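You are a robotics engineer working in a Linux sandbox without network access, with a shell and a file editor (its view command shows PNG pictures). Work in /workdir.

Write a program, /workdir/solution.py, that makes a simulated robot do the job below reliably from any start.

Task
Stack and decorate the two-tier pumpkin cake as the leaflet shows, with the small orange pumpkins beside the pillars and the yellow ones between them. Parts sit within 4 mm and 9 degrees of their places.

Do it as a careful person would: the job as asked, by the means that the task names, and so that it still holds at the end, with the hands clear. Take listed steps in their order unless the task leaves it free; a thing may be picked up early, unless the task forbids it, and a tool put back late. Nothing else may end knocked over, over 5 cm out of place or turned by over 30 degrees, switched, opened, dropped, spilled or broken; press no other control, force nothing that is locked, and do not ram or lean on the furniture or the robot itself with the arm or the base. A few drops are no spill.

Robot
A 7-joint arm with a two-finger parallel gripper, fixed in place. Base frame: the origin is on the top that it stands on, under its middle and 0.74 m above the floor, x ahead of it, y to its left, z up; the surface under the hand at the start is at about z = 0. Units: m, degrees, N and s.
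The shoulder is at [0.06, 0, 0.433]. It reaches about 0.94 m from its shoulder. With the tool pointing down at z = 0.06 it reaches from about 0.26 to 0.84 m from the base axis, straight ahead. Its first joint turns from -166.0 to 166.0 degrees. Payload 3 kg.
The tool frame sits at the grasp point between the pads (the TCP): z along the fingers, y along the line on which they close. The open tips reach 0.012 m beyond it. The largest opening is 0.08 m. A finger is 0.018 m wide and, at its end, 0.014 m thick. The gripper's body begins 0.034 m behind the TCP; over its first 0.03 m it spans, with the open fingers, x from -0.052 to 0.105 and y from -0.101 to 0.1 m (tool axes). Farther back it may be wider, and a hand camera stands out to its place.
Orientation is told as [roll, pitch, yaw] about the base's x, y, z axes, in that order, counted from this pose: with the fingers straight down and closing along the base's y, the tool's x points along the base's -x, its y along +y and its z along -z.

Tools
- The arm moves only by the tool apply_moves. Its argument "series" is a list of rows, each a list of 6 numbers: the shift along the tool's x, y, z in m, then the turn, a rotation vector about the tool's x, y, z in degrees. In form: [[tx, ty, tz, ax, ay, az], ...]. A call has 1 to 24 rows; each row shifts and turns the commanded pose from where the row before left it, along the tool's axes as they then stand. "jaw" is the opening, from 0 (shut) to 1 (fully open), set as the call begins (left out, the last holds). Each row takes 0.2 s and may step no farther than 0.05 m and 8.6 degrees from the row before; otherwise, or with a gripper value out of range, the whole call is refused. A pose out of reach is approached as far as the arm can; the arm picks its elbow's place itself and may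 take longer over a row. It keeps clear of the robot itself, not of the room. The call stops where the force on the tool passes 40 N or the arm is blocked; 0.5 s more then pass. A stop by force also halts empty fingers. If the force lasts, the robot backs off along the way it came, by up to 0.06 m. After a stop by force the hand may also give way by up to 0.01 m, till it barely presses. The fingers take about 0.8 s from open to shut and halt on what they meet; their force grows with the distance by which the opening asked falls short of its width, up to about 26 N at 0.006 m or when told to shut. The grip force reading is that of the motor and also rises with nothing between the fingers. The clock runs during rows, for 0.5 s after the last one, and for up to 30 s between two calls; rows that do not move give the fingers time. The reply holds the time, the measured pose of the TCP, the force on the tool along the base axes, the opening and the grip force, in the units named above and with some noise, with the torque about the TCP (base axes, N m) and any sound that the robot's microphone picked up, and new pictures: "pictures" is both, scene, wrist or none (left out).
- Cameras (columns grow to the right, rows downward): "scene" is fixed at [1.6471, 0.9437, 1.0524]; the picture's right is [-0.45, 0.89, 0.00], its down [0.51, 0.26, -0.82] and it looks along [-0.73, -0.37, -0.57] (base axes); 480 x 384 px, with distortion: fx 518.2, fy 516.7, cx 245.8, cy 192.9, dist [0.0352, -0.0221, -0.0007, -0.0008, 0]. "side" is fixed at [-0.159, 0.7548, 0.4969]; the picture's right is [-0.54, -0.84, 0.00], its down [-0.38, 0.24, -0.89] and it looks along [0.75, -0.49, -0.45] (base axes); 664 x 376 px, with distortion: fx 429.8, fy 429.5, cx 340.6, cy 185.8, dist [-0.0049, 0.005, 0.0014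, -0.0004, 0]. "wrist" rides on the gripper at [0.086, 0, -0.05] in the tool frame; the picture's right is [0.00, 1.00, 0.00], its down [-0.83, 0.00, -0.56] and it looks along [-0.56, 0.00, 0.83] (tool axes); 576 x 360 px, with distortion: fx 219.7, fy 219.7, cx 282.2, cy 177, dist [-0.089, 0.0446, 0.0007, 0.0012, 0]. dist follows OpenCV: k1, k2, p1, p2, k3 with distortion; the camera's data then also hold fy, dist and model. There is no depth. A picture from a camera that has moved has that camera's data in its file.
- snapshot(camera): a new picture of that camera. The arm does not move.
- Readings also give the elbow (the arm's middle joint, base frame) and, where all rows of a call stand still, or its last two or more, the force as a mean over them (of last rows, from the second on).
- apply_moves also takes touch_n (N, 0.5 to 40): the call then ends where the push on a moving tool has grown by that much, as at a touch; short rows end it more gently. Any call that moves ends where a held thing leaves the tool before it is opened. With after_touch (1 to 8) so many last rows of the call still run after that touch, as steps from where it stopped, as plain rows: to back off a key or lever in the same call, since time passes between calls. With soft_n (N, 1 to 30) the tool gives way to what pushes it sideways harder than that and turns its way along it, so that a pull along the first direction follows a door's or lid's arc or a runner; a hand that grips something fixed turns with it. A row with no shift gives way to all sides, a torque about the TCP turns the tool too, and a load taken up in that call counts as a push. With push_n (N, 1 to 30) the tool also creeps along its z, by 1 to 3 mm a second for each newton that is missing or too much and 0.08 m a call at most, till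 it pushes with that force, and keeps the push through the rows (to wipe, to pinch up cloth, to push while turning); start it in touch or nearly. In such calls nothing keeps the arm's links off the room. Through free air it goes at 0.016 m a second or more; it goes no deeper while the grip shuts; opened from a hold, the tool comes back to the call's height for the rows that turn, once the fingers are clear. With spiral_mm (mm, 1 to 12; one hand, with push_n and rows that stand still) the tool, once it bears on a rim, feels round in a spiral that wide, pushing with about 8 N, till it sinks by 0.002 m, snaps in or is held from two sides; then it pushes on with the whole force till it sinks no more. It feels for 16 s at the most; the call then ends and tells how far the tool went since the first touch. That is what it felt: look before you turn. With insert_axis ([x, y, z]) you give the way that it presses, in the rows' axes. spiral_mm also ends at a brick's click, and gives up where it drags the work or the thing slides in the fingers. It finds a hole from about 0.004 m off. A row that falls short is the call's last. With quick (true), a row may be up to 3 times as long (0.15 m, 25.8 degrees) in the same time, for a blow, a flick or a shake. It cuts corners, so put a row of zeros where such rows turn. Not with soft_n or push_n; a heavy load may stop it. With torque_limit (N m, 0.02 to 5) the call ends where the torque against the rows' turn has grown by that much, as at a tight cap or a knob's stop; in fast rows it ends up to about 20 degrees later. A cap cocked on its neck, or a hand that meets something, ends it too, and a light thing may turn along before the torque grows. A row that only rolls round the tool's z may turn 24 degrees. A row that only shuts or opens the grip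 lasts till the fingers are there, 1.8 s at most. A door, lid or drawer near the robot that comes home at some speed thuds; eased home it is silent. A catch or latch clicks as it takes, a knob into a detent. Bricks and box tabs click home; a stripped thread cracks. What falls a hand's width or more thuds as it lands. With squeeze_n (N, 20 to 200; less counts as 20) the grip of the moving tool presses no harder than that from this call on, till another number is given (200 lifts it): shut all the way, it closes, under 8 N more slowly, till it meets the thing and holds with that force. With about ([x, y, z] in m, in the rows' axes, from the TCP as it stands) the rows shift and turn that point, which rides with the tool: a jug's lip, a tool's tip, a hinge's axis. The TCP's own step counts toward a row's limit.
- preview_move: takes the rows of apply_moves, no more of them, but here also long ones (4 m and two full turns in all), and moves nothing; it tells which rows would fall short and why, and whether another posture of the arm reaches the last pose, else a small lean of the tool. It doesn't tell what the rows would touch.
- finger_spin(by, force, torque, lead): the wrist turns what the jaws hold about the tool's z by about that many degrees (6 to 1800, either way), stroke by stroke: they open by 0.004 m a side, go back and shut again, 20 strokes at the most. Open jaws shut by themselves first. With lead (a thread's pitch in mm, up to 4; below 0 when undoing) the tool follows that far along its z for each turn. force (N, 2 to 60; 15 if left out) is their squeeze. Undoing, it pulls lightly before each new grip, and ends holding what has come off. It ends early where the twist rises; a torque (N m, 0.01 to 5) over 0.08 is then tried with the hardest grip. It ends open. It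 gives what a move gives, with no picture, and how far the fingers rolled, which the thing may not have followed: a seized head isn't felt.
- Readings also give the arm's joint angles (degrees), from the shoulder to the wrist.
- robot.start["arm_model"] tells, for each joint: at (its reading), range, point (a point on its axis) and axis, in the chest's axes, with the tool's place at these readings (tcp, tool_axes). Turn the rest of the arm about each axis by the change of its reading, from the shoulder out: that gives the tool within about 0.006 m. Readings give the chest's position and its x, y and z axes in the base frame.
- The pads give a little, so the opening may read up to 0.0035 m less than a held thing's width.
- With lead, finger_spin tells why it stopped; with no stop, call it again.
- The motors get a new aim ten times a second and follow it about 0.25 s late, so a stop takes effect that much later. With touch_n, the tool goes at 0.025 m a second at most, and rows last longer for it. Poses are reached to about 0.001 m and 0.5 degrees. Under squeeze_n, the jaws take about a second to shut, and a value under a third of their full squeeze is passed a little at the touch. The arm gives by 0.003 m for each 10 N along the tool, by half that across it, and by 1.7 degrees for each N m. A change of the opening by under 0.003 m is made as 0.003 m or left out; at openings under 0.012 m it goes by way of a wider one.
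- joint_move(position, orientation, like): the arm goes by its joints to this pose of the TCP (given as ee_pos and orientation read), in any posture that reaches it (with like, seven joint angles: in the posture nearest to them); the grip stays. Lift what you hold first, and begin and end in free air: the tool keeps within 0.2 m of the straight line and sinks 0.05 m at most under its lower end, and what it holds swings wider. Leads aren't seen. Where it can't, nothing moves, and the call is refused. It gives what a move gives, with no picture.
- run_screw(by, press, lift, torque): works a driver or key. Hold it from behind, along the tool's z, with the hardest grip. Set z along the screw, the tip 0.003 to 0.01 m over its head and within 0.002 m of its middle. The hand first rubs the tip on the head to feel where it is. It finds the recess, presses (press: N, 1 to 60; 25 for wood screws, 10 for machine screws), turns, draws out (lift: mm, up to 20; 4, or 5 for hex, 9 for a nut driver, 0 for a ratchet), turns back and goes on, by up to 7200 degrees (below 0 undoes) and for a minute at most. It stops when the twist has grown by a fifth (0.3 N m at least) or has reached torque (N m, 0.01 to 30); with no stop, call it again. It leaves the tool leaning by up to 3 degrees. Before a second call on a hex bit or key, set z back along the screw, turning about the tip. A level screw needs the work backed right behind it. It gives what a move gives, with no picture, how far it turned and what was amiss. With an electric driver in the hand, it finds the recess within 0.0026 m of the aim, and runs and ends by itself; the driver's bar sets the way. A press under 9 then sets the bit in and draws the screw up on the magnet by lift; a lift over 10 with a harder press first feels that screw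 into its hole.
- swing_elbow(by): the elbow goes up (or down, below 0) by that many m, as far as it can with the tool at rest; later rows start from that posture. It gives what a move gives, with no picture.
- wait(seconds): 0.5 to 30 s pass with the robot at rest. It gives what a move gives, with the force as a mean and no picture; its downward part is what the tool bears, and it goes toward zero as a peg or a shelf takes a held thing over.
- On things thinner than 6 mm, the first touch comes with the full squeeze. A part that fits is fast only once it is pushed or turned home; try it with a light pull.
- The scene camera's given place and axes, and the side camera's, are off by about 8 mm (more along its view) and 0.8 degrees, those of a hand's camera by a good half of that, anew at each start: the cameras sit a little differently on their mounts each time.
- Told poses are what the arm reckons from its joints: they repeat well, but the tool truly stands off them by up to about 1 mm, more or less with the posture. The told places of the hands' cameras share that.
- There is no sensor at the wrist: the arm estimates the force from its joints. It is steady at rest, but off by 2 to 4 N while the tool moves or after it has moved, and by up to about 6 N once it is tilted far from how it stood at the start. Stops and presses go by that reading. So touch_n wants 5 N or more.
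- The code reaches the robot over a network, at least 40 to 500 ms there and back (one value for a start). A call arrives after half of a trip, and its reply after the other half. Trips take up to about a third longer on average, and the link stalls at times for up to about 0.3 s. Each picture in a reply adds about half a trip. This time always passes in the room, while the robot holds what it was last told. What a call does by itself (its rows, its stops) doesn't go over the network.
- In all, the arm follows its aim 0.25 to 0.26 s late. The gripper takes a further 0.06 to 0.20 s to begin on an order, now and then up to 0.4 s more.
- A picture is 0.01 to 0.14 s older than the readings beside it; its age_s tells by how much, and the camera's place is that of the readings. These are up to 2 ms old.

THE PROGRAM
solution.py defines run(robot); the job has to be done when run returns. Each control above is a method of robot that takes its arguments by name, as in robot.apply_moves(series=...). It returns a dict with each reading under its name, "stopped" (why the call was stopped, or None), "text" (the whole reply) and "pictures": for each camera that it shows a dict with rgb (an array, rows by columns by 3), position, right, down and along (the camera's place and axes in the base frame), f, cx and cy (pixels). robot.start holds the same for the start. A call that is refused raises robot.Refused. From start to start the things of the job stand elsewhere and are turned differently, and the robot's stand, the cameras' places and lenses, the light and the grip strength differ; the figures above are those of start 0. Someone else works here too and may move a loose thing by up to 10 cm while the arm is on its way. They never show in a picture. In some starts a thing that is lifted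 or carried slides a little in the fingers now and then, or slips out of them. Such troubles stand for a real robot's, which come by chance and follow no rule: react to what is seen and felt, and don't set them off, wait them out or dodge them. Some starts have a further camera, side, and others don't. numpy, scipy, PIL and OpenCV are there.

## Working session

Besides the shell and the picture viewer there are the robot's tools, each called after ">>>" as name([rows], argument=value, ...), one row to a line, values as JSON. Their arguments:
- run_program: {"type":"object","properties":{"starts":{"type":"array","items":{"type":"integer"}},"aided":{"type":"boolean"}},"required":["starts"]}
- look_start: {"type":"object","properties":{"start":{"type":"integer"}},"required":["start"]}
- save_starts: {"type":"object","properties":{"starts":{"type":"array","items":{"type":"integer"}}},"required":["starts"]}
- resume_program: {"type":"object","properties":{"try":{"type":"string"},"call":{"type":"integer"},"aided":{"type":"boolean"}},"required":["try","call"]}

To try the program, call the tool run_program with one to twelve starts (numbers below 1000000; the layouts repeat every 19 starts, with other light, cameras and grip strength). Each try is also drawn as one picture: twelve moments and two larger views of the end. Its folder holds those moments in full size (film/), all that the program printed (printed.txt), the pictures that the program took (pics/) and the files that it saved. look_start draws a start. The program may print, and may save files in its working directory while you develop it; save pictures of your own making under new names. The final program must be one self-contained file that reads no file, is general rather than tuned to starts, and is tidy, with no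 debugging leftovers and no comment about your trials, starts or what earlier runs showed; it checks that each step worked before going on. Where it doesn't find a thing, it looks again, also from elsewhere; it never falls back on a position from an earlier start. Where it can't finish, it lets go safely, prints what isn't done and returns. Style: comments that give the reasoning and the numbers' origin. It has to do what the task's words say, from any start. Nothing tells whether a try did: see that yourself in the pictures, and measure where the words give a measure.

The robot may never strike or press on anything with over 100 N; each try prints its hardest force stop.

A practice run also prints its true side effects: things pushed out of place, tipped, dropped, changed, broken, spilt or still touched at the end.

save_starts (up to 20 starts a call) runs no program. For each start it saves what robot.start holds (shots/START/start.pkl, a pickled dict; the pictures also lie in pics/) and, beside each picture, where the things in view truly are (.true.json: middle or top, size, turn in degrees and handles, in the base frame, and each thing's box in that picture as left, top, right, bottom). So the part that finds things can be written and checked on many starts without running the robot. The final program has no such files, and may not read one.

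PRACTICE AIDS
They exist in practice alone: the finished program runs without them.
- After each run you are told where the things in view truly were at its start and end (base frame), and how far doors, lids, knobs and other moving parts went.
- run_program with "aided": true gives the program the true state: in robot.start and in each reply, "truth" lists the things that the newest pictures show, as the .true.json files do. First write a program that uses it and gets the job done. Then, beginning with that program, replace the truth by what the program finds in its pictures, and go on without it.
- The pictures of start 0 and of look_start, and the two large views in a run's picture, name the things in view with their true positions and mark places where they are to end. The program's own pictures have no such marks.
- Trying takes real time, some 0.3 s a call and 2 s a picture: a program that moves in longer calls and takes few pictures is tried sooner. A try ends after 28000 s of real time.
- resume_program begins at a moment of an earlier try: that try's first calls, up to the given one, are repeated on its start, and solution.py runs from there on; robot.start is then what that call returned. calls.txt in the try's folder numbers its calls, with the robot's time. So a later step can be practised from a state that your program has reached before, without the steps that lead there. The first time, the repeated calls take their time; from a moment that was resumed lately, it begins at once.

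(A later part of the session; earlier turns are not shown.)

```bash
cd /workdir; cat src/p0_kit.py src/p2_plan.py
```

```text
# ----------------------------------------------------------------------------------- the kit

BOARD_TOP = 0.012
CAKE_TOP, CAKE_RADIUS = 0.078, 0.103                  # the large tier, with its piped edge
PILLAR_RING, PUMPKIN_RING = 0.045, 0.081              # the circles that its holes lie on
PILLAR_HOLE, PICK_HOLE, PILLAR_MOUTH, STICK_HOLE = 0.0082, 0.0029, 0.005, 0.0045    # radii
PILLAR_TOP = 0.127
PEDESTAL_TOP, PEDESTAL_RADIUS = 0.052, 0.03
PLATE_RADIUS, PLATE_THICKNESS, PEG_LENGTH = 0.068, 0.004, 0.012
TIER_RADIUS, TIER_HEIGHT = 0.047, 0.054               # the small tier, from the plate's underside
TIER_TOP = PILLAR_TOP + TIER_HEIGHT

# A part that stands upright in a holder and goes upright into a hole. foot, top, holder (its rim)
# and grip (the TCP) are heights while it is in the holder; `sunk` is how deep it goes into its hole.
# The grip is as high as still holds well, so that the finger tips stay off the icing. Leans: pillars
# stand at the edge of the reach, so the fingers point outward; for pumpkins the hand leans away
# from the pillars and the camera looks down on the hole; the stick stands close under the robot's
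# plate and is taken almost from the side, with the pads' front half (`short`).
Kind = namedtuple('Kind', 'name radius foot top holder grip short sunk opening leans')
PILLAR = Kind('pillar', 0.008, 0.012, 0.127, 0.027, 0.118, 0.0, 0.066, 0.036, (15, 25, 35))
ORANGE = Kind('orange pumpkin', 0.0125, 0.014, 0.058, 0.034, 0.0505, 0.0, 0.020, 0.040, (-15, -22))
YELLOW = ORANGE._replace(name='yellow pumpkin')
LARGE = Kind('large pumpkin', 0.022, 0.014, 0.068, 0.034, 0.056, 0.0, 0.020, 0.060, (-15, -25, -35))
STICK = Kind('cinnamon stick', 0.004, 0.012, 0.052, 0.027, 0.0435, 0.004, 0.014, 0.020, (-40, -48, -55, -62))

# A hole in the large tier: the part that it takes, its circle and its azimuth from a pillar's hole.
Place = namedtuple('Place', 'kind ring angle')
PLACES = [Place(kind, ring, angle + offset)
          for kind, ring, offset in ((PILLAR, PILLAR_RING, 0), (ORANGE, PUMPKIN_RING, 0), (YELLOW, PUMPKIN_RING, 60))
          for angle in (0, 120, 240)]


class Disc(namedtuple('Disc', 'middle yaw')):
    """A tier; yaw is the azimuth of a pillar's hole or of a peg."""

    def hole(self, place):
        return at_height(self.middle + place.ring * heading(self.yaw + place.angle), CAKE_TOP)


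# ---------------------------------------------------------------------------- keeping clear

def shell(low, high, radius=0.0, pitch=0.012):
    """Balls (x, y, z, radius) over the faces of a box."""
    ticks = [np.linspace(a, b, int(np.ceil((b - a) / pitch)) + 1) for a, b in zip(low, high)]
    grid = np.stack(np.meshgrid(*ticks), axis=-1).reshape(-1, 3)
    grid = grid[(np.isclose(grid, low) | np.isclose(grid, high)).any(axis=1)]
    return np.c_[grid, np.full(len(grid), radius)]


# The hand in the tool's axes, from the robot's data and its pictures.
HAND = np.vstack([
    shell([-0.012, -0.092, -0.094], [0.012, 0.092, -0.046], 0.010, 0.016),      # body, front
    shell([-0.020, -0.092, -0.094], [0.020, 0.092, -0.070], 0.011, 0.020),      # body, back
    shell([-0.048, -0.016, -0.075], [-0.030, 0.016, -0.039], 0.004, 0.018),     # box opposite the camera
    shell([0.030, -0.004, -0.076], [0.074, 0.004, -0.054], 0.005),              # camera's bracket
    shell([0.076, -0.013, -0.078], [0.104, 0.013, -0.042], 0.004, 0.014),       # camera
    [[0, 0, z, 0.047] for z in (-0.125, -0.15, -0.18, -0.21, -0.245)],          # flange and wrist
    [[-0.035, -0.035, -0.127, 0.026], [-0.05, -0.05, -0.125, 0.026]],           # the wrist's bump
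    [[0, y, -0.112, 0.012] for y in (0.05, 0.07, 0.09)]])                       # cable
FINGER = np.vstack([shell([-0.008, 0.001, -0.006], [0.008, 0.013, 0.011], 0.001, 0.006),
                    shell([-0.0085, 0.009, -0.018], [0.0085, 0.017, -0.012], 0.002, 0.009),
                    shell([-0.0085, 0.012, -0.034], [0.0085, 0.024, -0.025], 0.002, 0.009)])

# The black plate that carries the robot overhangs the table; its post stands at the back left.
STAND = (np.array([-0.022, 0.0475, 0.0845]), np.eye(3), np.array([0.168, 0.1675, 0.0155]))
STAND_POST = (-0.15, 0.17, 0.04, 0.0, 1.0)


def hand_balls(opening):
    finger = FINGER + [0, opening / 2, 0, 0]
    return np.vstack([HAND, finger, finger * [1, -1, 1, 1]])


def posed(balls, p, R):
    return np.c_[balls[:, :3] @ R.T + p, balls[:, 3]]


def forearm_balls(points, axes):
    """The wrist joints, the plate along the forearm's side and the forearm."""
    wrist, along, side = points[4], axes[4], axes[5]
    balls = [(0, 0, 0.055), (0, 0.04, 0.056), (0, 0.078, 0.055), (0.05, 0.09, 0.04), (0.1, 0.08, 0.04),
             (0.15, 0.06, 0.045), (0.19, 0.02, 0.06), (0.24, 0, 0.06), (0.3, 0, 0.06)]
    return np.array([[*(wrist - back * along + out * side), r] for back, out, r in balls]
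                    + [[*(wrist + 0.045 * unit(points[6] - wrist)), 0.055]])


class Obstacles:
    """Upright drums (x, y, radius, bottom, top) and boxes (middle, axes, half sizes) over a floor."""

    def __init__(self, drums=(), boxes=(), floor=0.0):
        self.drums = np.array([STAND_POST, *drums], float)
        self.boxes, self.floor = [STAND, *boxes], floor

    def gap(self, balls):
        x, y, z, r = balls.T[:, :, None]
        cx, cy, radius, bottom, top = self.drums.T
        side, above = np.hypot(x - cx, y - cy) - radius, np.maximum(z - top, bottom - z)
        gaps = [(np.hypot(side.clip(0), above.clip(0)) + np.maximum(side, above).clip(None, 0) - r).min(),
                (z - r).min() - self.floor]
        for middle, axes, half in self.boxes:
            out = np.abs((balls[:, :3] - middle) @ axes) - half
            gaps.append((np.linalg.norm(out.clip(0), axis=1) + out.max(axis=1).clip(None, 0) - r[:, 0]).min())
        return min(gaps)


# One way of doing something: the tool's poses on it and the balls that ride with the tool at each.
Way = namedtuple('Way', 'cost poses balls note q', defaults=(None, None))


class Planner:
    """Chooses among ways by their room to spare, and finds joint paths between them."""

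    AMPLE = 0.012       # more room than this is no better: places are known to a few mm

    def __init__(self, arm):
        self.arm, self.kin = arm, Kinematics(arm.robot.start)

    def sound(self, q):
        """The room behind the robot is unseen, so the elbow stays over the base or ahead of it."""
        return q is not None and self.kin.margin(q) > 4 and q[1] > -10 and abs(q[2]) < 35

    def posture(self, p, R, seed=None):
        for start in self.kin.seeds(p, R) if seed is None else [seed]:
            q = self.kin.inverse(p, R, start)
            if self.sound(q):
                return q
        return None

    def arm_gap(self, q, obstacles):
        return obstacles.gap(forearm_balls(*self.kin.forward(q)[2:]))

    def best(self, ways, obstacles, least=0.001):
        """The cheapest way in reach, with its first posture; None if there is none."""
        ranked = []
        for way in ways:
            gap = self.AMPLE
            for (p, R), balls in zip(way.poses, way.balls):
                gap = min(gap, obstacles.gap(posed(balls, p, R)))
                if gap < least:
                    break
            else:
                ranked.append(way._replace(cost=way.cost + 2 * (1 - gap / self.AMPLE) ** 2))
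        best = None
        for way in sorted(ranked, key=lambda w: w.cost):
            if best and way.cost >= best.cost:
                break
            postures = []
            for p, R in way.poses:
                q = self.posture(p, R, postures[-1] if postures else None)
                if q is None or self.arm_gap(q, obstacles) < least + 0.003:
                    break
                postures.append(q)
            else:
                cramped = max(0.0, 1 - min(map(self.kin.margin, postures)) / 20)
                room = min(self.arm_gap(q, obstacles) for q in postures)
                cost = (way.cost + 0.5 * cramped ** 2 + 2 * max(0.0, 1 - room / (2 * self.AMPLE)) ** 2
                        + np.abs(postures[0] - self.arm.q).max() / 1500 + abs(postures[0][2]) / 150
                        + max(0.0, 20 - min(abs(q[5]) for q in postures)) / 100)
                if not best or cost < best.cost:
                    best = way._replace(cost=cost, q=postures[0])
        return best

    def gap_at(self, q, balls, obstacles):
        p, R, points, axes = self.kin.forward(q)
        return obstacles.gap(np.vstack([posed(balls, p, R), forearm_balls(points, axes)]))

    def leg_is_free(self, qa, qb, balls, obstacles):
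        """Joints move evenly; 20 mm of room is asked for, or nearly as much as the ends have."""
        need = min(0.02, min(self.gap_at(q, balls, obstacles) for q in (qa, qb)) - 0.002)
        steps = np.linspace(qa, qb, int(np.abs(qb - qa).max() / 3) + 6)
        return all(self.gap_at(q, balls, obstacles) >= need for q in steps[1:-1])

    def route(self, p, R, q, balls, obstacles):
        """Stops on the way to a pose: direct if free, else over ever higher points above both ends."""
        arm = self.arm

        def raised(place, tool, posture, z):
            if z < place[2] + 0.01:
                return []
            for out in (0.0, 0.05, 0.1, -0.05):
                via = at_height(place + out * heading(azimuth_of(place)), z)
                lifted = self.posture(via, tool, posture)
                if lifted is not None and self.gap_at(lifted, balls, obstacles) > 0.015:
                    return [(via, tool, lifted)]
            return []

        top = max(arm.p[2], p[2])
        for z in (0.0, top, top + 0.04, top + 0.08, top + 0.13, top + 0.19):
            stops = raised(arm.p, arm.R, arm.q, z) + raised(p, R, q, z) + [(p, R, q)]
            postures = [arm.q] + [stop[2] for stop in stops]
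            if all(self.leg_is_free(a, b, balls, obstacles) for a, b in zip(postures, postures[1:])):
                return stops
        raise Trouble('no free path for the arm')

    def swing(self, p, R, q, splits=2):
        """A joint move that the robot refuses as too wide is made in halves."""
        try:
            return self.arm.swing(p, R, q)
        except self.arm.robot.Refused as refusal:
            if not splits:
                raise Trouble(f'the arm refused a move ({refusal})')
        half = (self.arm.q + q) / 2
        return self.swing(*self.kin.forward(half)[:2], half, splits - 1) or self.swing(p, R, q, splits - 1)

    def travel(self, way, obstacles, balls=None):
        """Goes to the way's first pose; returns why it was stopped, or None."""
        balls = way.balls[0] if balls is None else balls
        for p, R, q in self.route(*way.poses[0], way.q, balls, obstacles):
            stopped = self.swing(p, R, q)
            if stopped:
                return stopped
        return None
```

```bash
cd /workdir; cat src/p3_see.py
```

```text
# ------------------------------------------------------------------------------------ seeing

def ramp(x, low, high):
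    return np.clip((x - low) / (high - low), 0, 1)


def circle(radius, z, count=12):
    a = np.linspace(0, 2 * np.pi, count, endpoint=False)
    return np.c_[radius * np.cos(a), radius * np.sin(a), np.full(count, z)]


class View:
    """A picture as maps of colour and shade, blank where `hidden` (groups of balls) is in the way.

    Colours are judged by warmth, (R - B) / (R + B), which doesn't change with the light's
    strength: blue boards -0.3, white 0.05, icing 0.15, wood 0.3, sponge 0.5, sugar pumpkins 0.65.
    """

    def __init__(self, picture, mount=np.zeros(6), hidden=()):
        self.told = np.array(picture['position']), np.array([picture[k] for k in ('right', 'down', 'along')]).T
        self.focal, self.centre = np.array([picture['f'], picture['fy']]), np.array([picture['cx'], picture['cy']])
        self.distortion = np.array(picture['dist'], float)
        self.remount(mount)
        rgb = cv2.GaussianBlur(picture['rgb'].astype(np.float32), (0, 0), 0.6) + 2
        for balls in hidden:
            corners = (balls[:, None, :3] + balls[:, None, 3:] * np.vstack([self.axes.T, -self.axes.T])).reshape(-1, 3)
            outline = self.pixels(corners)
            outline = cv2.convexHull(outline[np.isfinite(outline[:, 0])].astype(np.int32))
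            cv2.fillConvexPoly(rgb, outline, (np.nan,) * 3)
        red, green, blue = np.moveaxis(rgb, 2, 0)
        grey, warmth = rgb.mean(axis=2), (red - blue) / (red + blue)
        neutral = ramp(warmth, -0.12, -0.04) * ramp(warmth, 0.28, 0.21)
        self.maps = {
            'blue': ramp(warmth, -0.05, -0.15), 'warm': ramp(warmth, 0.02, 0.14),
            'vivid': ramp(warmth, 0.40, 0.50), 'neutral': neutral,
            'pale': neutral * ramp(grey / np.nanpercentile(grey, 85), 0.5, 0.7),
            'red': ramp(green / red, 0.72, 0.60),               # orange 0.5, sponge 0.55, yellow 0.8
            'shade': -np.log(grey) / 0.5,                       # a hole is at least 0.5 darker in the log
            # Linear in the picture's values, so that a blurred edge stays in its place.
            'gloom': -grey, 'sugar': 0.6 * red - blue * 1.4, 'cinnamon': red - blue, 'sponge': red * 0.7 - green}

    def remount(self, mount):
        """`mount`: how far the camera sits off its told place and axes (rad), in its own axes."""
        origin, axes = self.told
        self.origin, self.axes = origin + axes @ mount[:3], axes @ Rotation.from_rotvec(mount[3:]).as_matrix()

    def pixels(self, points):
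        """Column and row; NaN behind the camera and far outside the lens's field."""
        local = (np.asarray(points) - self.origin) @ self.axes
        depth = np.where(local[..., 2] > 0.4 * np.linalg.norm(local, axis=-1), local[..., 2], np.nan)
        x, y = local[..., 0] / depth, local[..., 1] / depth
        k1, k2, p1, p2, k3 = self.distortion
        rr = x * x + y * y
        k = 1 + rr * (k1 + rr * (k2 + rr * k3))
        return np.stack([x * k + 2 * p1 * x * y + p2 * (rr + 2 * x * x),
                         y * k + p1 * (rr + 2 * y * y) + 2 * p2 * x * y], axis=-1) * self.focal + self.centre

    def read(self, name, pixels):
        pixels = np.nan_to_num(pixels, nan=-9.0)
        return map_coordinates(self.maps[name], [pixels[..., 1], pixels[..., 0]], order=1, cval=np.nan)


# A pattern is a list of terms: the map is to be higher by `enough` on the inner points than on the
# outer ones. A point is (x, y, z) from the thing's foot, and then, for the outlines of round things,
# an offset (level, upward) across the line of sight.
Term = namedtuple('Term', 'map inner outer enough', defaults=(None, 1.0))


def across(z, radius, count=10):
    """Points on a circle that faces the camera."""
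    return np.c_[np.zeros((count, 2)), np.full(count, z), circle(radius, 0, count)[:, :2]]


def along(heights, offsets=(0.0,)):
    """Points on an upright line, or to both sides of it."""
    return np.array([[0, 0, z, s, 0] for z in heights for s in offsets])


def match(view, pattern, poses):
    """How well the pattern fits at each pose (x, y, yaw), from 0 to 1: the product of its terms."""
    scores = np.ones(len(poses))

    def mean(name, points, poses):
        c, s = np.cos(np.radians(poses[:, 2:])), np.sin(np.radians(poses[:, 2:]))
        x, y, z = points[:, :3].T
        world = np.stack([poses[:, :1] + c * x - s * y, poses[:, 1:2] + s * x + c * y, z + 0 * c], axis=-1)
        if points.shape[1] == 5:
            sight = unit(world - view.origin)
            level = unit(np.cross(sight, UP) + 1e-9)
            world = world + points[:, 3:4] * level + points[:, 4:5] * np.cross(level, sight)
        values = view.read(name, view.pixels(world))
        seen = np.isfinite(values).sum(axis=1)
        return np.where(seen >= 0.3 * len(points), np.nansum(values, axis=1) / seen.clip(1), np.nan)

    for name, inner, outer, enough in pattern:
        alive = np.flatnonzero(scores > 0.05)
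        for some in np.array_split(alive, len(alive) // 4000 + 1):
            contrast = mean(name, inner, poses[some]) - (0 if outer is None else mean(name, outer, poses[some]))
            scores[some] *= np.tanh(1.5 * np.nan_to_num(contrast).clip(0) / enough) / np.tanh(1.5)
    return scores


def grid(middle, reach, step, yaws=(0.0,)):
    ticks = np.arange(-round(reach / step), round(reach / step) + 1) * step
    return np.stack(np.meshgrid(middle[0] + ticks, middle[1] + ticks, yaws), axis=-1).reshape(-1, 3)


def search(view, pattern, poses, step, turn=0.0, least=0.25, spacing=0.03, count=1):
    """The best poses that lie `spacing` apart, each refined; a list of (place, yaw, score)."""
    scores, found = match(view, pattern, poses), []
    while len(found) < count and len(scores) and scores.max() > 0.6 * least:
        pose = poses[scores.argmax()]
        scores[np.hypot(*(poses[:, :2] - pose[:2]).T) < spacing] = 0
        for fraction in (0.5, 0.25):
            near = grid(pose, 2 * fraction * step, fraction * step, pose[2] + np.unique(turn * fraction * np.arange(-2, 3)))
            fits = match(view, pattern, near)
            pose = near[fits > 0.98 * fits.max() - 1e-9].mean(axis=0)
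        if fits.max() > least:
            found.append((at_height(pose, 0), pose[2], fits.max()))
    return sorted(found, key=lambda f: -f[2])


def fit_edges(view, name, outline, spreads, span):
    """Moves a model till its edges lie where the map falls most steeply outward.

    outline(x) gives pixels and outward normals for the offsets x, whose likely sizes are `spreads`.
    Returns x and the share of the edge points that found their edge, or (None, 0).
    """
    spreads = np.array(spreads)
    x = np.zeros(len(spreads))
    for span in (span, min(span, 3.0), 2.0):
        pixels, normals = outline(x)
        steps = np.arange(-span - 1.5, span + 1.6, 0.25)
        profiles = view.read(name, pixels[:, None] + steps[:, None] * normals[:, None])
        seen = np.isfinite(profiles).all(axis=1)
        if seen.sum() < 0.4 * len(seen):
            return None, 0.0
        falls = -gaussian_filter1d(profiles[seen], 2, order=1)[:, 6:-6]
        peaks = falls.max(axis=1)
        top = (falls - 0.7 * peaks[:, None]).clip(0) * (np.abs(np.arange(falls.shape[1]) - falls.argmax(axis=1)[:, None]) < 8)
        offsets = top @ steps[6:-6] / (top.sum(axis=1) + 1e-9)
        clear = peaks > max(0.6, 0.2 * np.median(peaks))        # 0.6 a quarter pixel is twice the grain
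        slopes = np.stack([((outline(x + 0.1 * s)[0] - pixels) * normals).sum(axis=1)[seen] / 0.1
                           for s in np.diag(spreads)], axis=1)
        change, tolerance = np.zeros(len(x)), span
        for _ in range(8):
            weights = clear / (1 + ((offsets - slopes @ change) / tolerance) ** 2) ** 2 / 0.5 ** 2
            change = np.linalg.solve(slopes.T * weights @ slopes + np.eye(len(x)),
                                     slopes.T * weights @ offsets - x / spreads)
            tolerance = max(1.0, 0.7 * tolerance)
        x = x + change * spreads
    return x, np.mean(clear & (np.abs(offsets - slopes @ change) < 1.2))


COMPASS = circle(1, 0, 28)[:, :2]


def fit_body(view, name, cloud, moves, spread):
    """The outline of a convex body, which may be off by `spread` along each of the vectors `moves`.

    Returns the shift, or None if the picture doesn't show that outline there in about its size.
    """
    pixels = view.pixels(cloud)
    if not np.isfinite(pixels).all():
        return None
    extremes = cloud[(pixels @ COMPASS.T).argmax(axis=0)]
    size = np.ptp(pixels, axis=0).min() / 2
    scale = view.focal[0] / np.linalg.norm(cloud.mean(axis=0) - view.origin)
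    x, share = fit_edges(view, name, lambda x: (view.pixels(extremes + x[1:] @ moves) + x[0] * COMPASS, COMPASS),
                         [1.0] + [spread] * len(moves), np.clip(spread * scale, 2.0, max(2.5, size)))
    return x[1:] @ moves if share > 0.65 and abs(x[0]) < 0.8 + 0.15 * size else None


LEVEL = np.eye(3)[:2]


def fit_hole(view, middle, radius, spread=0.002):
    """A dark round hole near `middle`, at that height."""
    shift = fit_body(view, 'gloom', middle + circle(radius, 0, 72), LEVEL, spread)
    return None if shift is None else middle + shift


def find_hole(view, middle, radius, reach):
    pattern = [Term('shade', circle(0.4 * radius, middle[2], 5), circle(radius + 0.0018, middle[2]))]
    for place, _, _ in search(view, pattern, grid(middle, reach, radius / 2), radius / 2, least=0.55):
        return fit_hole(view, at_height(place, middle[2]), radius)
    return None


# ------------------------------------------------------------------------- finding the things

def belly(kind):
    """The height of a pumpkin's middle in its holder, and half its height without the stem."""
    top = kind.top - (0.004 if kind is not LARGE else 0.0)
    return (kind.holder + top) / 2, (top - kind.holder) / 2


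def part_cloud(kind):
    """What gives a part's outline, as it stands in its holder, and the map that shows it."""
    if kind is PILLAR:
        return 'gloom', circle(PILLAR_MOUTH, kind.top, 72)
    if kind is STICK:
        return 'cinnamon', np.vstack([circle(kind.radius, z, 48) for z in (kind.holder, kind.top)])
    middle, half = belly(kind)
    return 'sugar', np.vstack([circle(kind.radius * np.cos(a), middle + half * np.sin(a), 48)
                               for a in np.linspace(-1.5, 1.5, 25)])


def part_pattern(kind):
    if kind is PILLAR:
        shaft = np.linspace(0.05, 0.11, 4)
        return [Term('shade', circle(0.002, kind.top, 4), circle(0.0065, kind.top, 8)),
                Term('neutral', along(shaft), along(shaft, (-0.012, 0.012))),
                Term('blue', circle(0.016, kind.holder - 0.008, 8), None, 0.6)]
    if kind is STICK:
        return [Term('warm', along((0.038, 0.044, 0.05), (-0.001, 0.001)), across(0.044, 0.011)),
                Term('blue', along((0.035, 0.045), (-0.008, 0.008)))]
    middle = belly(kind)[0]
    return [Term('vivid', across(middle, 0.65 * kind.radius), across(middle, 1.3 * kind.radius))]


def find_parts(view, kind, poses, count):
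    """Parts of that shape in their holders; a list of (kind, place)."""
    name, cloud = part_cloud(kind)
    found = []
    for place, _, _ in search(view, part_pattern(kind), poses, 0.003, least=0.75, spacing=0.02, count=count + 2):
        shift = fit_body(view, name, cloud + place, LEVEL, 0.003)
        if shift is None or any(apart(place + shift, other) < 0.015 for _, other in found):
            continue
        if kind in (ORANGE, YELLOW):
            skin = view.pixels(place + shift + circle(0.008, belly(kind)[0] + 0.005))
            found.append((ORANGE if np.nanmedian(view.read('red', skin)) > 0.5 else YELLOW, place + shift))
        else:
            found.append((kind, place + shift))
    return found[:count]


def on_blue(view, poses):
    """The poses that have a blue board around them."""
    return poses[match(view, [Term('blue', circle(0.03, BOARD_TOP, 8))], poses) > 0.3]


CAKE_PATTERN = [Term('pale', np.vstack([circle(r, CAKE_TOP) for r in (0.06, 0.095)]), circle(0.122, CAKE_TOP, 24)),
                Term('vivid', circle(0.115, 0.004, 24), None, 0.3)]     # the gold board shows on the near side
TIER_PATTERN = [Term('pale', circle(0.03, PEDESTAL_TOP + TIER_HEIGHT, 8)),
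                Term('pale', circle(0.061, PEDESTAL_TOP + PLATE_THICKNESS, 16), circle(0.08, PEDESTAL_TOP, 16), 0.7),
                Term('blue', circle(0.09, 0.03, 16), None, 0.6)]


def cake_marks(filled):
    """The dark round marks of the large tier: (place, height, radius) of empty holes and pillar mouths."""
    return [(p, PILLAR_TOP, PILLAR_MOUTH) if p in filled else (p, CAKE_TOP, PILLAR_HOLE if p.kind is PILLAR else PICK_HOLE)
            for p in PLACES if p.kind is PILLAR or p not in filled]


def sight_marks(view, cake, filled, reach=0.004):
    """Where the picture shows those marks: {place: point}."""
    points = {place: find_hole(view, at_height(cake.hole(place), z), radius, reach) for place, z, radius in cake_marks(filled)}
    return {place: point for place, point in points.items() if point is not None}


def find_cake(view, middle, filled):
    """The large tier by its marks, and by the pumpkins on it, within 15 mm of `middle`."""
    unturned = Disc(np.zeros(3), 0.0)
    marks = [(at_height(unturned.hole(place), z), radius) for place, z, radius in cake_marks(filled)]
    pattern = [Term('shade', np.vstack([p + circle(0.4 * r, 0, round(r / 0.0015)) for p, r in marks]),
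                    np.vstack([p + circle(r + 0.002, 0, round(r / 0.001)) for p, r in marks]))]
    pumpkins = [unturned.hole(place) + 0.01 * UP for place in filled if place.kind is not PILLAR]
    if pumpkins:
        pattern.append(Term('vivid', np.vstack([p + circle(0.006, 0, 4) for p in pumpkins])))
    for place, yaw, _ in search(view, pattern, grid(middle, 0.015, 0.003, np.arange(0, 360, 4)), 0.003, 4):
        cake = Disc(place, yaw)
        if len(sight_marks(view, cake, filled, 0.006)) >= 3:
            return cake
    return None


def calibrate(views, cakes, filled):
    """The camera's mount and the cake's pose that explain the marks in all views, and the misfit.

    `cakes`: the cake as each view shows it. The mount is told to about 5 mm and 0.5 degrees, each
    pose is off by about 0.4 mm on its own, and a mark is found to 0.15 pixels.
    """
    sightings = []
    for view, cake in zip(views, cakes):
        marks = sight_marks(view, cake._replace(yaw=cakes[0].yaw + wrap(cake.yaw - cakes[0].yaw, 120)), filled, 0.007)
        sightings.append((list(marks), [p[2] for p in marks.values()], view.pixels(list(marks.values()))))

    def errors(x):
        disc, parts = Disc(at_height(x[6:8], 0), x[8]), [x[:3] / 0.005, x[3:6] / 0.008, x[9:] / 0.0004]
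        for view, (places, heights, pixels), own in zip(views, sightings, x[9:].reshape(-1, 3)):
            view.remount(x[:6])
            points = np.array([at_height(disc.hole(p), z) for p, z in zip(places, heights)])
            parts.append((view.pixels(points + own) - pixels).ravel() / 0.15)
        return np.concatenate(parts)

    x = np.r_[np.zeros(6), cakes[0].middle[:2], cakes[0].yaw, np.zeros(3 * len(views))]
    fit = least_squares(errors, x, x_scale=np.r_[[0.001] * 8, 0.3, [0.001] * 3 * len(views)], loss='soft_l1', f_scale=2)
    return fit.x[:6], Disc(at_height(fit.x[6:8], 0), fit.x[8]), np.sqrt(np.mean(fit.fun ** 2))
```

```bash
cd /workdir; cat src/p4_job.py; cat dev/job_truth.py
```

```text
# ----------------------------------------------------------------------------------- the job

CAMERA = np.array([0.087, 0.0, -0.05])      # in the tool's axes

Grip = namedtuple('Grip', 'kind tip axis')  # a held part's lower end and its axis, in the tool's axes


def part_balls(grip):
    kind = grip.kind
    if kind in (PILLAR, STICK):
        stations = [(h, kind.radius) for h in np.linspace(kind.radius, kind.top - kind.foot - kind.radius, 12)]
    else:
        stations = [(0.002, 0.002), (0.01, 0.002), ((kind.holder + kind.top) / 2 - kind.foot, kind.radius)]
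    return np.array([[*(grip.tip + h * grip.axis), r] for h, r in stations])


def sight_balls(target):
    """Points on the line from the camera to `target` (tool axes), which must not be hidden."""
    way = CAMERA - target
    lengths = np.arange(0.02, np.linalg.norm(way), 0.01)
    return np.c_[target + lengths[:, None] * unit(way), np.zeros(len(lengths))]


def way_out(R):
    """Straight up; backward along the fingers where they lie nearly level under something."""
    return UP if R[2, 2] < -0.8 else -R[:, 2]


class Table:
    """Where the things are, as last seen."""

    def __init__(self):
        self.cake = self.tier = self.leaflet = None
        self.waiting = []       # (kind, place) of the parts in their holders
        self.holders = []       # (kind, place) of the emptied holders
        self.filled = set()     # the PLACES that are done
        self.stacked = []       # (name, place, radius, top) of the tier and what stands on it

    def hole(self, place):
        return at_height(self.cake.middle + place.ring * heading(self.cake.yaw + place.angle), CAKE_TOP)

    def obstacles(self, skip=None, sink=0.0, floor=BOARD_TOP):
        """`skip`: a place whose things are left out. `sink` lowers what a part is to be set into."""
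        drums = [(*p[:2], kind.radius, 0, kind.top) for kind, p in self.waiting]
        drums += [(*p[:2], 0.012 if kind is PILLAR else 0.009, 0, kind.holder) for kind, p in self.holders]
        if self.tier and not self.stacked:
            drums += [(*self.tier.middle[:2], PLATE_RADIUS, 0, PEDESTAL_TOP + PLATE_THICKNESS),
                      (*self.tier.middle[:2], TIER_RADIUS, 0, PEDESTAL_TOP + TIER_HEIGHT)]
        drums = [d for d in drums if skip is None or apart(d, skip) > 0.02]
        if self.cake:
            drums.append((*self.cake.middle[:2], CAKE_RADIUS, 0, CAKE_TOP - sink))
            drums += [(*self.hole(p)[:2], p.kind.radius, 0, CAKE_TOP - p.kind.sunk + p.kind.top - p.kind.foot)
                      for p in self.filled]
        if self.stacked:
            drums.append((*self.stacked[0][1][:2], PLATE_RADIUS, 0, PILLAR_TOP + PLATE_THICKNESS))
            drums += [(*p[:2], radius, 0, top - sink) for _, p, radius, top in self.stacked]
        return Obstacles(drums, [self.leaflet] if self.leaflet else [], floor)


def pick_ways(kind, spot, lean):
    """Look from 6 cm back, slide in along the fingers, lift clear of the holder, and leave."""
    spread, shut = hand_balls(kind.opening), hand_balls(2 * kind.radius)
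    for yaw in range(0, 360, 15 if kind is not STICK else 6):
        R = leaning(yaw, lean)
        fingers = R[:, 2]
        grasp = at_height(spot, kind.grip) - kind.short * fingers
        grip = Grip(kind, R.T @ (at_height(spot, kind.foot) - grasp), R.T @ UP)
        lifted = grasp + (kind.holder - kind.foot + 0.002) * UP
        sight = sight_balls(R.T @ (at_height(spot, kind.top) - grasp) + [0, 0, 0.06])
        poses = [grasp - 0.06 * fingers, grasp - 0.025 * fingers, grasp, lifted, lifted + 0.05 * way_out(R)]
        balls = [np.vstack([spread, sight]), spread, spread, shut, np.vstack([shut, part_balls(grip)])]
        yield Way(0.1 * kind.leans.index(lean), [(p, R) for p in poses], balls, (spot, grip))


def set_ways(grip, hole, favoured=None):
    """Look from 35 mm out, come over the hole, sink the part, open; the part's axis is upright."""
    kind = grip.kind
    lean = np.degrees(np.arctan2(-grip.axis[0], -grip.axis[2]))
    holding, spread = np.vstack([hand_balls(2 * kind.radius), part_balls(grip)]), hand_balls(kind.opening - 0.004)
    for yaw in range(0, 360, 10):
        R = leaning(yaw, lean)
        over = hole - R @ grip.tip
        look = over + 0.008 * UP + 0.03 * way_out(R)
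        poses = [look, over + 0.008 * UP, over - kind.sunk * UP]
        balls = [np.vstack([holding, sight_balls(R.T @ (hole - look))]), holding, spread]
        cost = 0.0 if favoured is None else abs(wrap(yaw - favoured)) / 600
        yield Way(cost, [(p, R) for p in poses], balls, None)


# The small tier is wider than the jaws open and its plate is too thin to carry it in a pinch, so it
# is taken as a sandwich: one finger under the plate, the other on the icing. The hand is 0.2 m tall
# this way round and can only get under the plate pitched by 29 degrees; the lower finger then tips
# the tier on its pedestal till both are nearly parallel. Each stage is (distance of the lower pad's
# heel from the tier's axis, its height, the hand's pitch); the tip stops 2 mm short of the pedestal.
SCOOP = [(0.088, 0.063, 34), (0.068, 0.050, 31), (0.050, 0.050, 29), (0.050, 0.052, 27.5),
         (0.050, 0.0595, 21), (0.050, 0.063, 19)]
LIFT = [(0.006, 15), (0.03, 14), (0.13, 14)]    # (rise, pitch) with the tier in the grip
# The cake springs back from a fifth of its height, where it pushes with about 8 N. This opening
# gets there in one go; a wider one lets it slide out, a much narrower one dents it.
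SANDWICH = 0.041
SET_PITCH = 15      # the least at which the hand's lower end clears the large tier


def scoop_pose(middle, azimuth, reach, height, pitch):
    R = sideways(azimuth, pitch)
    return at_height(middle + reach * heading(azimuth), height) + R @ [0, FULL_OPENING / 2, 0.005], R


def tier_balls(middle):
    """The held tier, given the middle of its plate's underside in the tool's axes."""
    rim = [[np.cos(a), 0, np.sin(a)] for a in np.radians(np.arange(0, 360, 15))]
    return np.vstack([np.c_[middle + radius * np.array(rim) + [0, rise, 0], np.full(len(rim), ball)]
                      for radius, rise, ball in ((0.064, 0, 0.004), (0.042, -0.006, 0.006), (0.03, 0.028, 0.018))])


def scoop_ways(tier):
    """From any side that leaves the lower finger room beside the pegs, and later the pillars."""
    spread = hand_balls(FULL_OPENING)
    holding = np.vstack([hand_balls(SANDWICH), tier_balls(np.array([0, -0.023, 0.047]))])
    for azimuth in tier.yaw + np.arange(0, 360, 2):
        offset = wrap(azimuth - tier.yaw, 120)
        if abs(offset) < 23:
            continue
        poses = [scoop_pose(tier.middle, azimuth, *stage) for stage in SCOOP]
        poses.insert(0, (poses[0][0] + 0.1 * UP, poses[0][1]))
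        poses += [(poses[-1][0] + rise * UP, sideways(azimuth, pitch)) for rise, pitch in LIFT]
        balls = [spread] * (len(poses) - len(LIFT)) + [holding] * len(LIFT)
        yield Way(max(0, 34 - abs(offset)) / 15, poses, balls, azimuth)



HeldTier = namedtuple('HeldTier', 'middle offset')  # plate's middle (tool axes); hand's azimuth from a peg
# (rise, shift toward the hand) of the far peg over its pillar's mouth: the tilted peg points 3 mm
# back at its tip, so it comes down on that slant. Then the open lower finger draws out and sinks,
# which lets the near pegs down into their pillars, and leaves under the plate.
LOWER = [(0.07, 0.0), (0.018, -0.0025), (0.008, -0.002), (0.002, -0.0005)]
LEAVE = [(0.0, 0.0115), (-0.008, 0.0235), (-0.008, 0.06)]


def stack_ways(held, cake):
    """The tier comes down tilted, far peg first; any of the three pillars may take that peg."""
    holding, spread = np.vstack([hand_balls(SANDWICH), tier_balls(held.middle)]), hand_balls(FULL_OPENING)
    far = wrap(held.offset - 180, 120) + 180
    peg = held.middle + PILLAR_RING * np.array([np.sin(np.radians(far)), 0, -np.cos(np.radians(far))])
    for pillar in cake.yaw + np.array([0, 120, 240]):
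        azimuth = pillar + far
        R = sideways(azimuth, SET_PITCH)
        seated = at_height(cake.middle + PILLAR_RING * heading(pillar), PILLAR_TOP) - R @ peg
        poses = [(seated + rise * UP + shift * heading(azimuth), R) for rise, shift in LOWER + LEAVE]
        balls = [holding] + [hand_balls(SANDWICH)] * (len(LOWER) - 1) + [spread] * len(LEAVE)
        yield Way(0.0, poses, balls, azimuth)

import pickle
class Job:
    def __init__(self, robot):
        self.arm = Arm(robot); self.planner = Planner(self.arm); self.table = Table(); self.n = 0; self.first = {}
        self.truth = {}
        self.note(robot.start['truth'])
    def note(self, truth):
        self.now = truth
        for t in truth:
            if t['name'] in ('large cake tier','small cake tier','cake leaflet','tier board','decoration board','large sugar pumpkin','cinnamon stick'):
                old = self.truth.get(t['name'])
                if old and (np.abs(np.array(old['centre'])-t['centre']).max()>0.0015 or abs(wrap(old['yaw']-t['yaw']))>1.5):
                    print('   CHANGE', t['name'], old['centre'], old['yaw'], '->', t['centre'], t['yaw'], t['tilt'], 't', self.arm.reply['clock'])
                self.truth[t['name']] = t
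    def look(self, tag, **extra):
        pic = self.arm.picture(); self.note(self.arm.reply['truth'])
        d = dict(pic); del d['rgb']; d.update(ee_pos=self.arm.p, R=self.arm.R, truth=self.now, w=self.arm.width, tag=tag, **extra)
        d['png'] = cv2.imencode('.png', pic['rgb'])[1]
        pickle.dump(d, open(f's{self.n:03d}_{tag}.pkl', 'wb')); self.n += 1
    def scene(self):
        self.note(self.arm.robot.snapshot(camera='scene')['truth'])
    def update(self):
        w, t = self.table, self.truth
        if 'large cake tier' in t:
            C = t['large cake tier']; w.cake = Disc(at_height(C['centre'], 0), wrap(C['yaw'] - 150))
        if 'small cake tier' in t and not w.stacked:
            T = t['small cake tier']; w.tier = Disc(at_height(T['centre'], 0), wrap(T['yaw'] - 150))
        if 'cake leaflet' in t:
            c, yaw = t['cake leaflet']['centre'], t['cake leaflet']['yaw']
        else:
            c, yaw = w.cake.middle + 0.28 * heading(w.cake.yaw - 120), w.cake.yaw + 150
        R=turned('z',yaw)@turned('x',-30.5); f=np.array([c[0],c[1],0.133])+turned('z',yaw)@[0,-0.018,0]
        w.leaflet = (f+R@[0,0.03,0],R,np.array([0.21,0.03,0.154]))
    NAMES = {'pillar':'cake pillar','orange pumpkin':'small sugar pumpkin','yellow pumpkin':'small sugar pumpkin','large pumpkin':'large sugar pumpkin','cinnamon stick':'cinnamon stick'}
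    def nearest(self, kind, p):
        c = [t for t in self.now if t['name'] == self.NAMES[kind.name]]
        return min(c, key=lambda t: np.linalg.norm(np.array(t['centre']) - p)) if c else None
    def view(self, target, dist, yaws, leans, tag):
        ways = []
        for i, yaw in enumerate(yaws):
            for lean in leans:
                R = leaning(yaw, lean); p = target - R @ (CAMERA + dist * np.array([-0.64, 0, 0.768]))
                ways.append(Way(0.05 * i, [(p, R)], [hand_balls(self.arm.width)], None))
        ob = self.table.obstacles(); way = self.planner.best(ways, ob, 0.01)
        if way is None: print('no view', tag); return
        self.planner.travel(way, ob); self.look(tag)
    def parts(self):
        w = self.table
        for kind in (PILLAR, ORANGE, LARGE, STICK):
            for t in self.now:
                if t['name'] == self.NAMES[kind.name] and abs(t['foot_top_z'][1] - kind.top) < 0.003 and apart(t['centre'], w.cake.middle) > 0.12:
                    if all(apart(p, t['centre']) > 0.02 for _, p in w.waiting): w.waiting.append((kind, at_height(t['centre'], 0)))
    def survey(self, first=True):
        w = self.table; self.scene()
        if 'large cake tier' not in self.truth: self.truth['large cake tier'] = dict(centre=[0.474, -0.184, 0.039], yaw=135)
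        self.update(); w.waiting = []; self.parts()
        az = azimuth_of(w.cake.middle); cy = w.cake.yaw - 30
        if first:
            self.view(at_height(w.cake.middle, 0.05), 0.42, [cy - 90, cy - 60, cy], [-15], 'high'); self.update()
            for d, lean in ((-70, -10), (70, -10), (0, 0), (0, -45)):
                self.view(at_height(w.cake.middle, CAKE_TOP), 0.21, [az + d], [lean], 'calib')
        deco = np.mean([p for k, p in w.waiting if k is not PILLAR], axis=0)
        self.view(at_height(deco, 0.04), 0.27, [azimuth_of(deco), azimuth_of(deco) + 60, 180, 150], [-30, -45], 'deco'); self.parts()
        if not w.stacked:
            b = at_height(w.tier.middle + 0.06 * heading(w.tier.yaw + 60), 0.07)
            self.view(b, 0.27, [azimuth_of(b)], [-15], 'board'); self.parts()
        self.update()
        # colours from the layout
        small = [i for i, (k, p) in enumerate(w.waiting) if k is ORANGE]
        if len(small) == 6:
            yaw = self.truth['large sugar pumpkin']['yaw'] - 180; m = np.mean([w.waiting[i][1] for i in small], axis=0)
            for i in small:
                v = w.waiting[i][1] - m; a, b = v @ heading(yaw), v @ heading(yaw + 90)
                if (abs(a) < 0.03) == (b > 0): w.waiting[i] = (YELLOW, w.waiting[i][1])
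    def pick(self, kind):
        w, arm = self.table, self.arm
        for _ in range(3):
            best = None
            for k, spot in w.waiting:
                if k is kind or (kind in (ORANGE, YELLOW) and k in (ORANGE, YELLOW) and not any(x is kind for x, _ in w.waiting)):
                    way = self.planner.best([x for l in kind.leans for x in pick_ways(kind, spot, l)], w.obstacles(skip=spot))
                    if way and (best is None or way.cost < best.cost): best = way
                    if best and best.cost < 0.2: break
            if best is None: raise Trouble('no pick ' + kind.name)
            spot, grip = best.note
            arm.jaws(kind.opening)
            st = self.planner.travel(best, w.obstacles())
            self.look('prepick', kind=kind.name, spot=spot)
            t = self.nearest(kind, at_height(spot, 0.04))
            if t is None or apart(t['centre'], spot) > 0.004 or t['tilt'] > 5:
                print('   MOVED', kind.name, spot, t and (t['centre'], t['tilt'], t['yaw'])); self.survey(False); continue
            break
        R = best.poses[0][1]
        st = st or arm.move(*best.poses[1]) or arm.move(*best.poses[2], step=0.008)
        arm.jaws(0); wd = arm.width
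        self.look('shut', kind=kind.name, tip=grip.tip, axis=grip.axis)
        st = st or arm.move(*best.poses[3], step=0.006) or arm.move(*best.poses[4])
        w.waiting = [x for x in w.waiting if x[1] is not spot]; w.holders.append((kind, spot))
        self.look('lifted', kind=kind.name, tip=grip.tip, axis=grip.axis)
        print('pick', kind.name, np.round(best.q).astype(int), 'w', wd, arm.width, arm.squeeze, st, self.hand(grip), 't', arm.reply['clock'])
        return grip
    def hand(self, grip):
        k = grip.kind; m = self.arm.p + self.arm.R @ (grip.tip + grip.axis * (k.top - k.foot) / 2); t = self.nearest(k, m)
        if t is None: return None
        self.err = self.arm.R.T @ (t['centre'] - m)
        return np.round(self.err * 1e3, 1).tolist(), t['tilt']
    def set_in(self, grip, place):
        w, arm, kind = self.table, self.arm, grip.kind
        def hole():
            if place.ring: return w.hole(place)
            t = self.truth['small cake tier' if kind is LARGE else 'large sugar pumpkin']; return at_height(t['centre'], TIER_TOP if kind is LARGE else t['foot_top_z'][1])
        for _ in range(3):
            h = hole(); way = self.planner.best(set_ways(grip, h), w.obstacles(sink=0.03))
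            if way is None: raise Trouble('no set')
            st = self.planner.travel(way, w.obstacles())
            self.look('preset', kind=kind.name, tip=grip.tip, axis=grip.axis, hole=h); self.update()
            if apart(hole(), h) < 0.004: break
        print(' set', np.round(way.q).astype(int), st, 'w', arm.width, self.hand(grip))
        if arm.width < kind.radius: raise Trouble('lost')
        R = way.poses[0][1]; over = hole() - R @ grip.tip
        arm.align(over + 0.008 * UP, R, grip.tip)
        self.look('over', kind=kind.name, tip=grip.tip, axis=grip.axis, hole=h); print('   over', self.hand(grip))
        if np.linalg.norm(self.err) > 0.002: over = over - R @ self.err; arm.move(over + 0.008 * UP, R)
        for dx, dy in ((0, 0), (2, 0), (-2, 0), (0, 2), (0, -2)):
            o = over + R @ [0, dy / 1e3, 0] + np.cross(R[:, 1], UP) * dx / 1e3
            arm.move(o + 0.002 * UP, R, step=0.004, rest=2); f0 = arm.force[2]; z0 = arm.p[2] - o[2] - 0.002; out = []; ok = True
            for d in (0.001, 0.0022, 0.0036, 0.0055, 0.008):
                arm.move(o - d * UP, R, rest=2); f, lag = arm.force[2] - f0, arm.p[2] - o[2] + d - z0; out.append(f'{f:.1f}/{lag*1e3:.1f}')
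                if f > 3.2 or lag > 0.0015: ok = False; break
            print('   probe', dx, dy, out)
            if ok: break
            self.look('miss', kind=kind.name, tip=grip.tip, axis=grip.axis, hole=h); arm.move(o + 0.004 * UP, R)
        else: raise Trouble('no hole')
        st = arm.move(o - (kind.sunk - 0.001) * UP, R, step=0.005, touch_n=6, rest=2); print('   sunk', st, np.round(arm.force - [0, 0, f0], 1), round((arm.p[2] - o[2]) * 1e3, 1))
        arm.jaws(kind.opening - 0.004 * (kind is not STICK))
        arm.move(arm.aim[0] - 0.03 * R[:, 2], R, step=0.01); arm.move(arm.aim[0] + 0.03 * UP, R)
        self.look('done', kind=kind.name, hole=h)
        t = self.nearest(kind, h); print('   done', t and (np.round((t['centre'] - hole())[:2] * 1e3, 1), t['foot_top_z'], t['tilt']), 't', arm.reply['clock'])
        if place.ring: w.filled.add(place)
        else: w.stacked.append((kind.name, h, kind.radius, h[2] - kind.sunk + kind.top - kind.foot))
    def tier(self):
        w, arm = self.table, self.arm
        arm.jaws(0.08)
        for _ in range(3):
            tier = w.tier; way = self.planner.best(scoop_ways(tier), w.obstacles(skip=tier.middle, floor=-0.01), 0.0005)
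            if way is None: raise Trouble('no scoop')
            st = self.planner.travel(way, w.obstacles()); self.look('pretier'); self.update()
            if apart(tier.middle, w.tier.middle) < 0.002: break
        print('tier', way.note, np.round(way.q).astype(int), st)
        P = way.poses
        st = arm.move(*P[1]); self.look('tier1'); st = st or arm.align(*P[1]) or arm.move(*P[2], step=0.004) or arm.move(*P[3], step=0.004)
        for p in P[4:7]: st = st or arm.move(*p, step=0.002, turn=1)
        print('  ', st, arm.force); arm.jaws(SANDWICH); print('   shut', arm.width, arm.squeeze)
        st = arm.move(*P[7], step=0.002, turn=1.5) or arm.move(*P[8], step=0.005) or arm.move(*P[9], step=0.01)
        def held():
            t = self.truth['small cake tier']; c = arm.R.T @ (t['centre'] - arm.p); print('   held', np.round(c * 1e3, 1), t['yaw'], t['tilt'], arm.width, arm.squeeze, st)
            c[1] = -arm.width / 2 - 0.0008
            return HeldTier(c, wrap(azimuth_of(-arm.R[:, 2]) - t['yaw'] - 210, 120))
        self.look('tierup'); h = held(); w.tier = None; w.holders.append((PILLAR, tier.middle))
        way = self.planner.best(stack_ways(h, w.cake), w.obstacles())
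        if way is None: raise Trouble('no stack')
        st = self.planner.travel(way, w.obstacles()); self.look('tierover'); self.update(); h = held()
        way = min(stack_ways(h, w.cake), key=lambda x: abs(wrap(x.note - way.note))); P = way.poses
        arm.move(*P[1], step=0.01); self.look('tierlow'); held()
        arm.move(*P[2], step=0.002); arm.move(*P[3], step=0.002); print('   ', arm.force)
        arm.jaws(0.08); arm.move(*P[4], step=0.003); arm.move(*P[5], step=0.003); arm.move(*P[6], step=0.006)
        self.look('tierdone'); t = self.truth['small cake tier']; print('   done', np.round((t['centre'] - w.cake.middle) * 1e3), t['yaw'], t['tilt'])
        w.stacked.append(('tier', at_height(t['centre'], 0), TIER_RADIUS, TIER_TOP))
        arm.move(arm.aim[0] + 0.03 * heading(way.note) + 0.08 * UP, arm.aim[1])
    def run(self):
        self.survey()
        for place in PLACES: self.set_in(self.pick(place.kind), place)
        self.tier()
        for kind in (LARGE, STICK): self.set_in(self.pick(kind), Place(kind, 0, 0))
        self.view(at_height(self.table.cake.middle, 0.13), 0.3, [0, 30, -30, 60], [0], 'final')

def run(robot):
    job = Job(robot)
    try: job.run()
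    except Trouble as e:
        print('TROUBLE', e); job.scene(); print([(t['name'], t['centre'], t['tilt']) for t in job.now])
```

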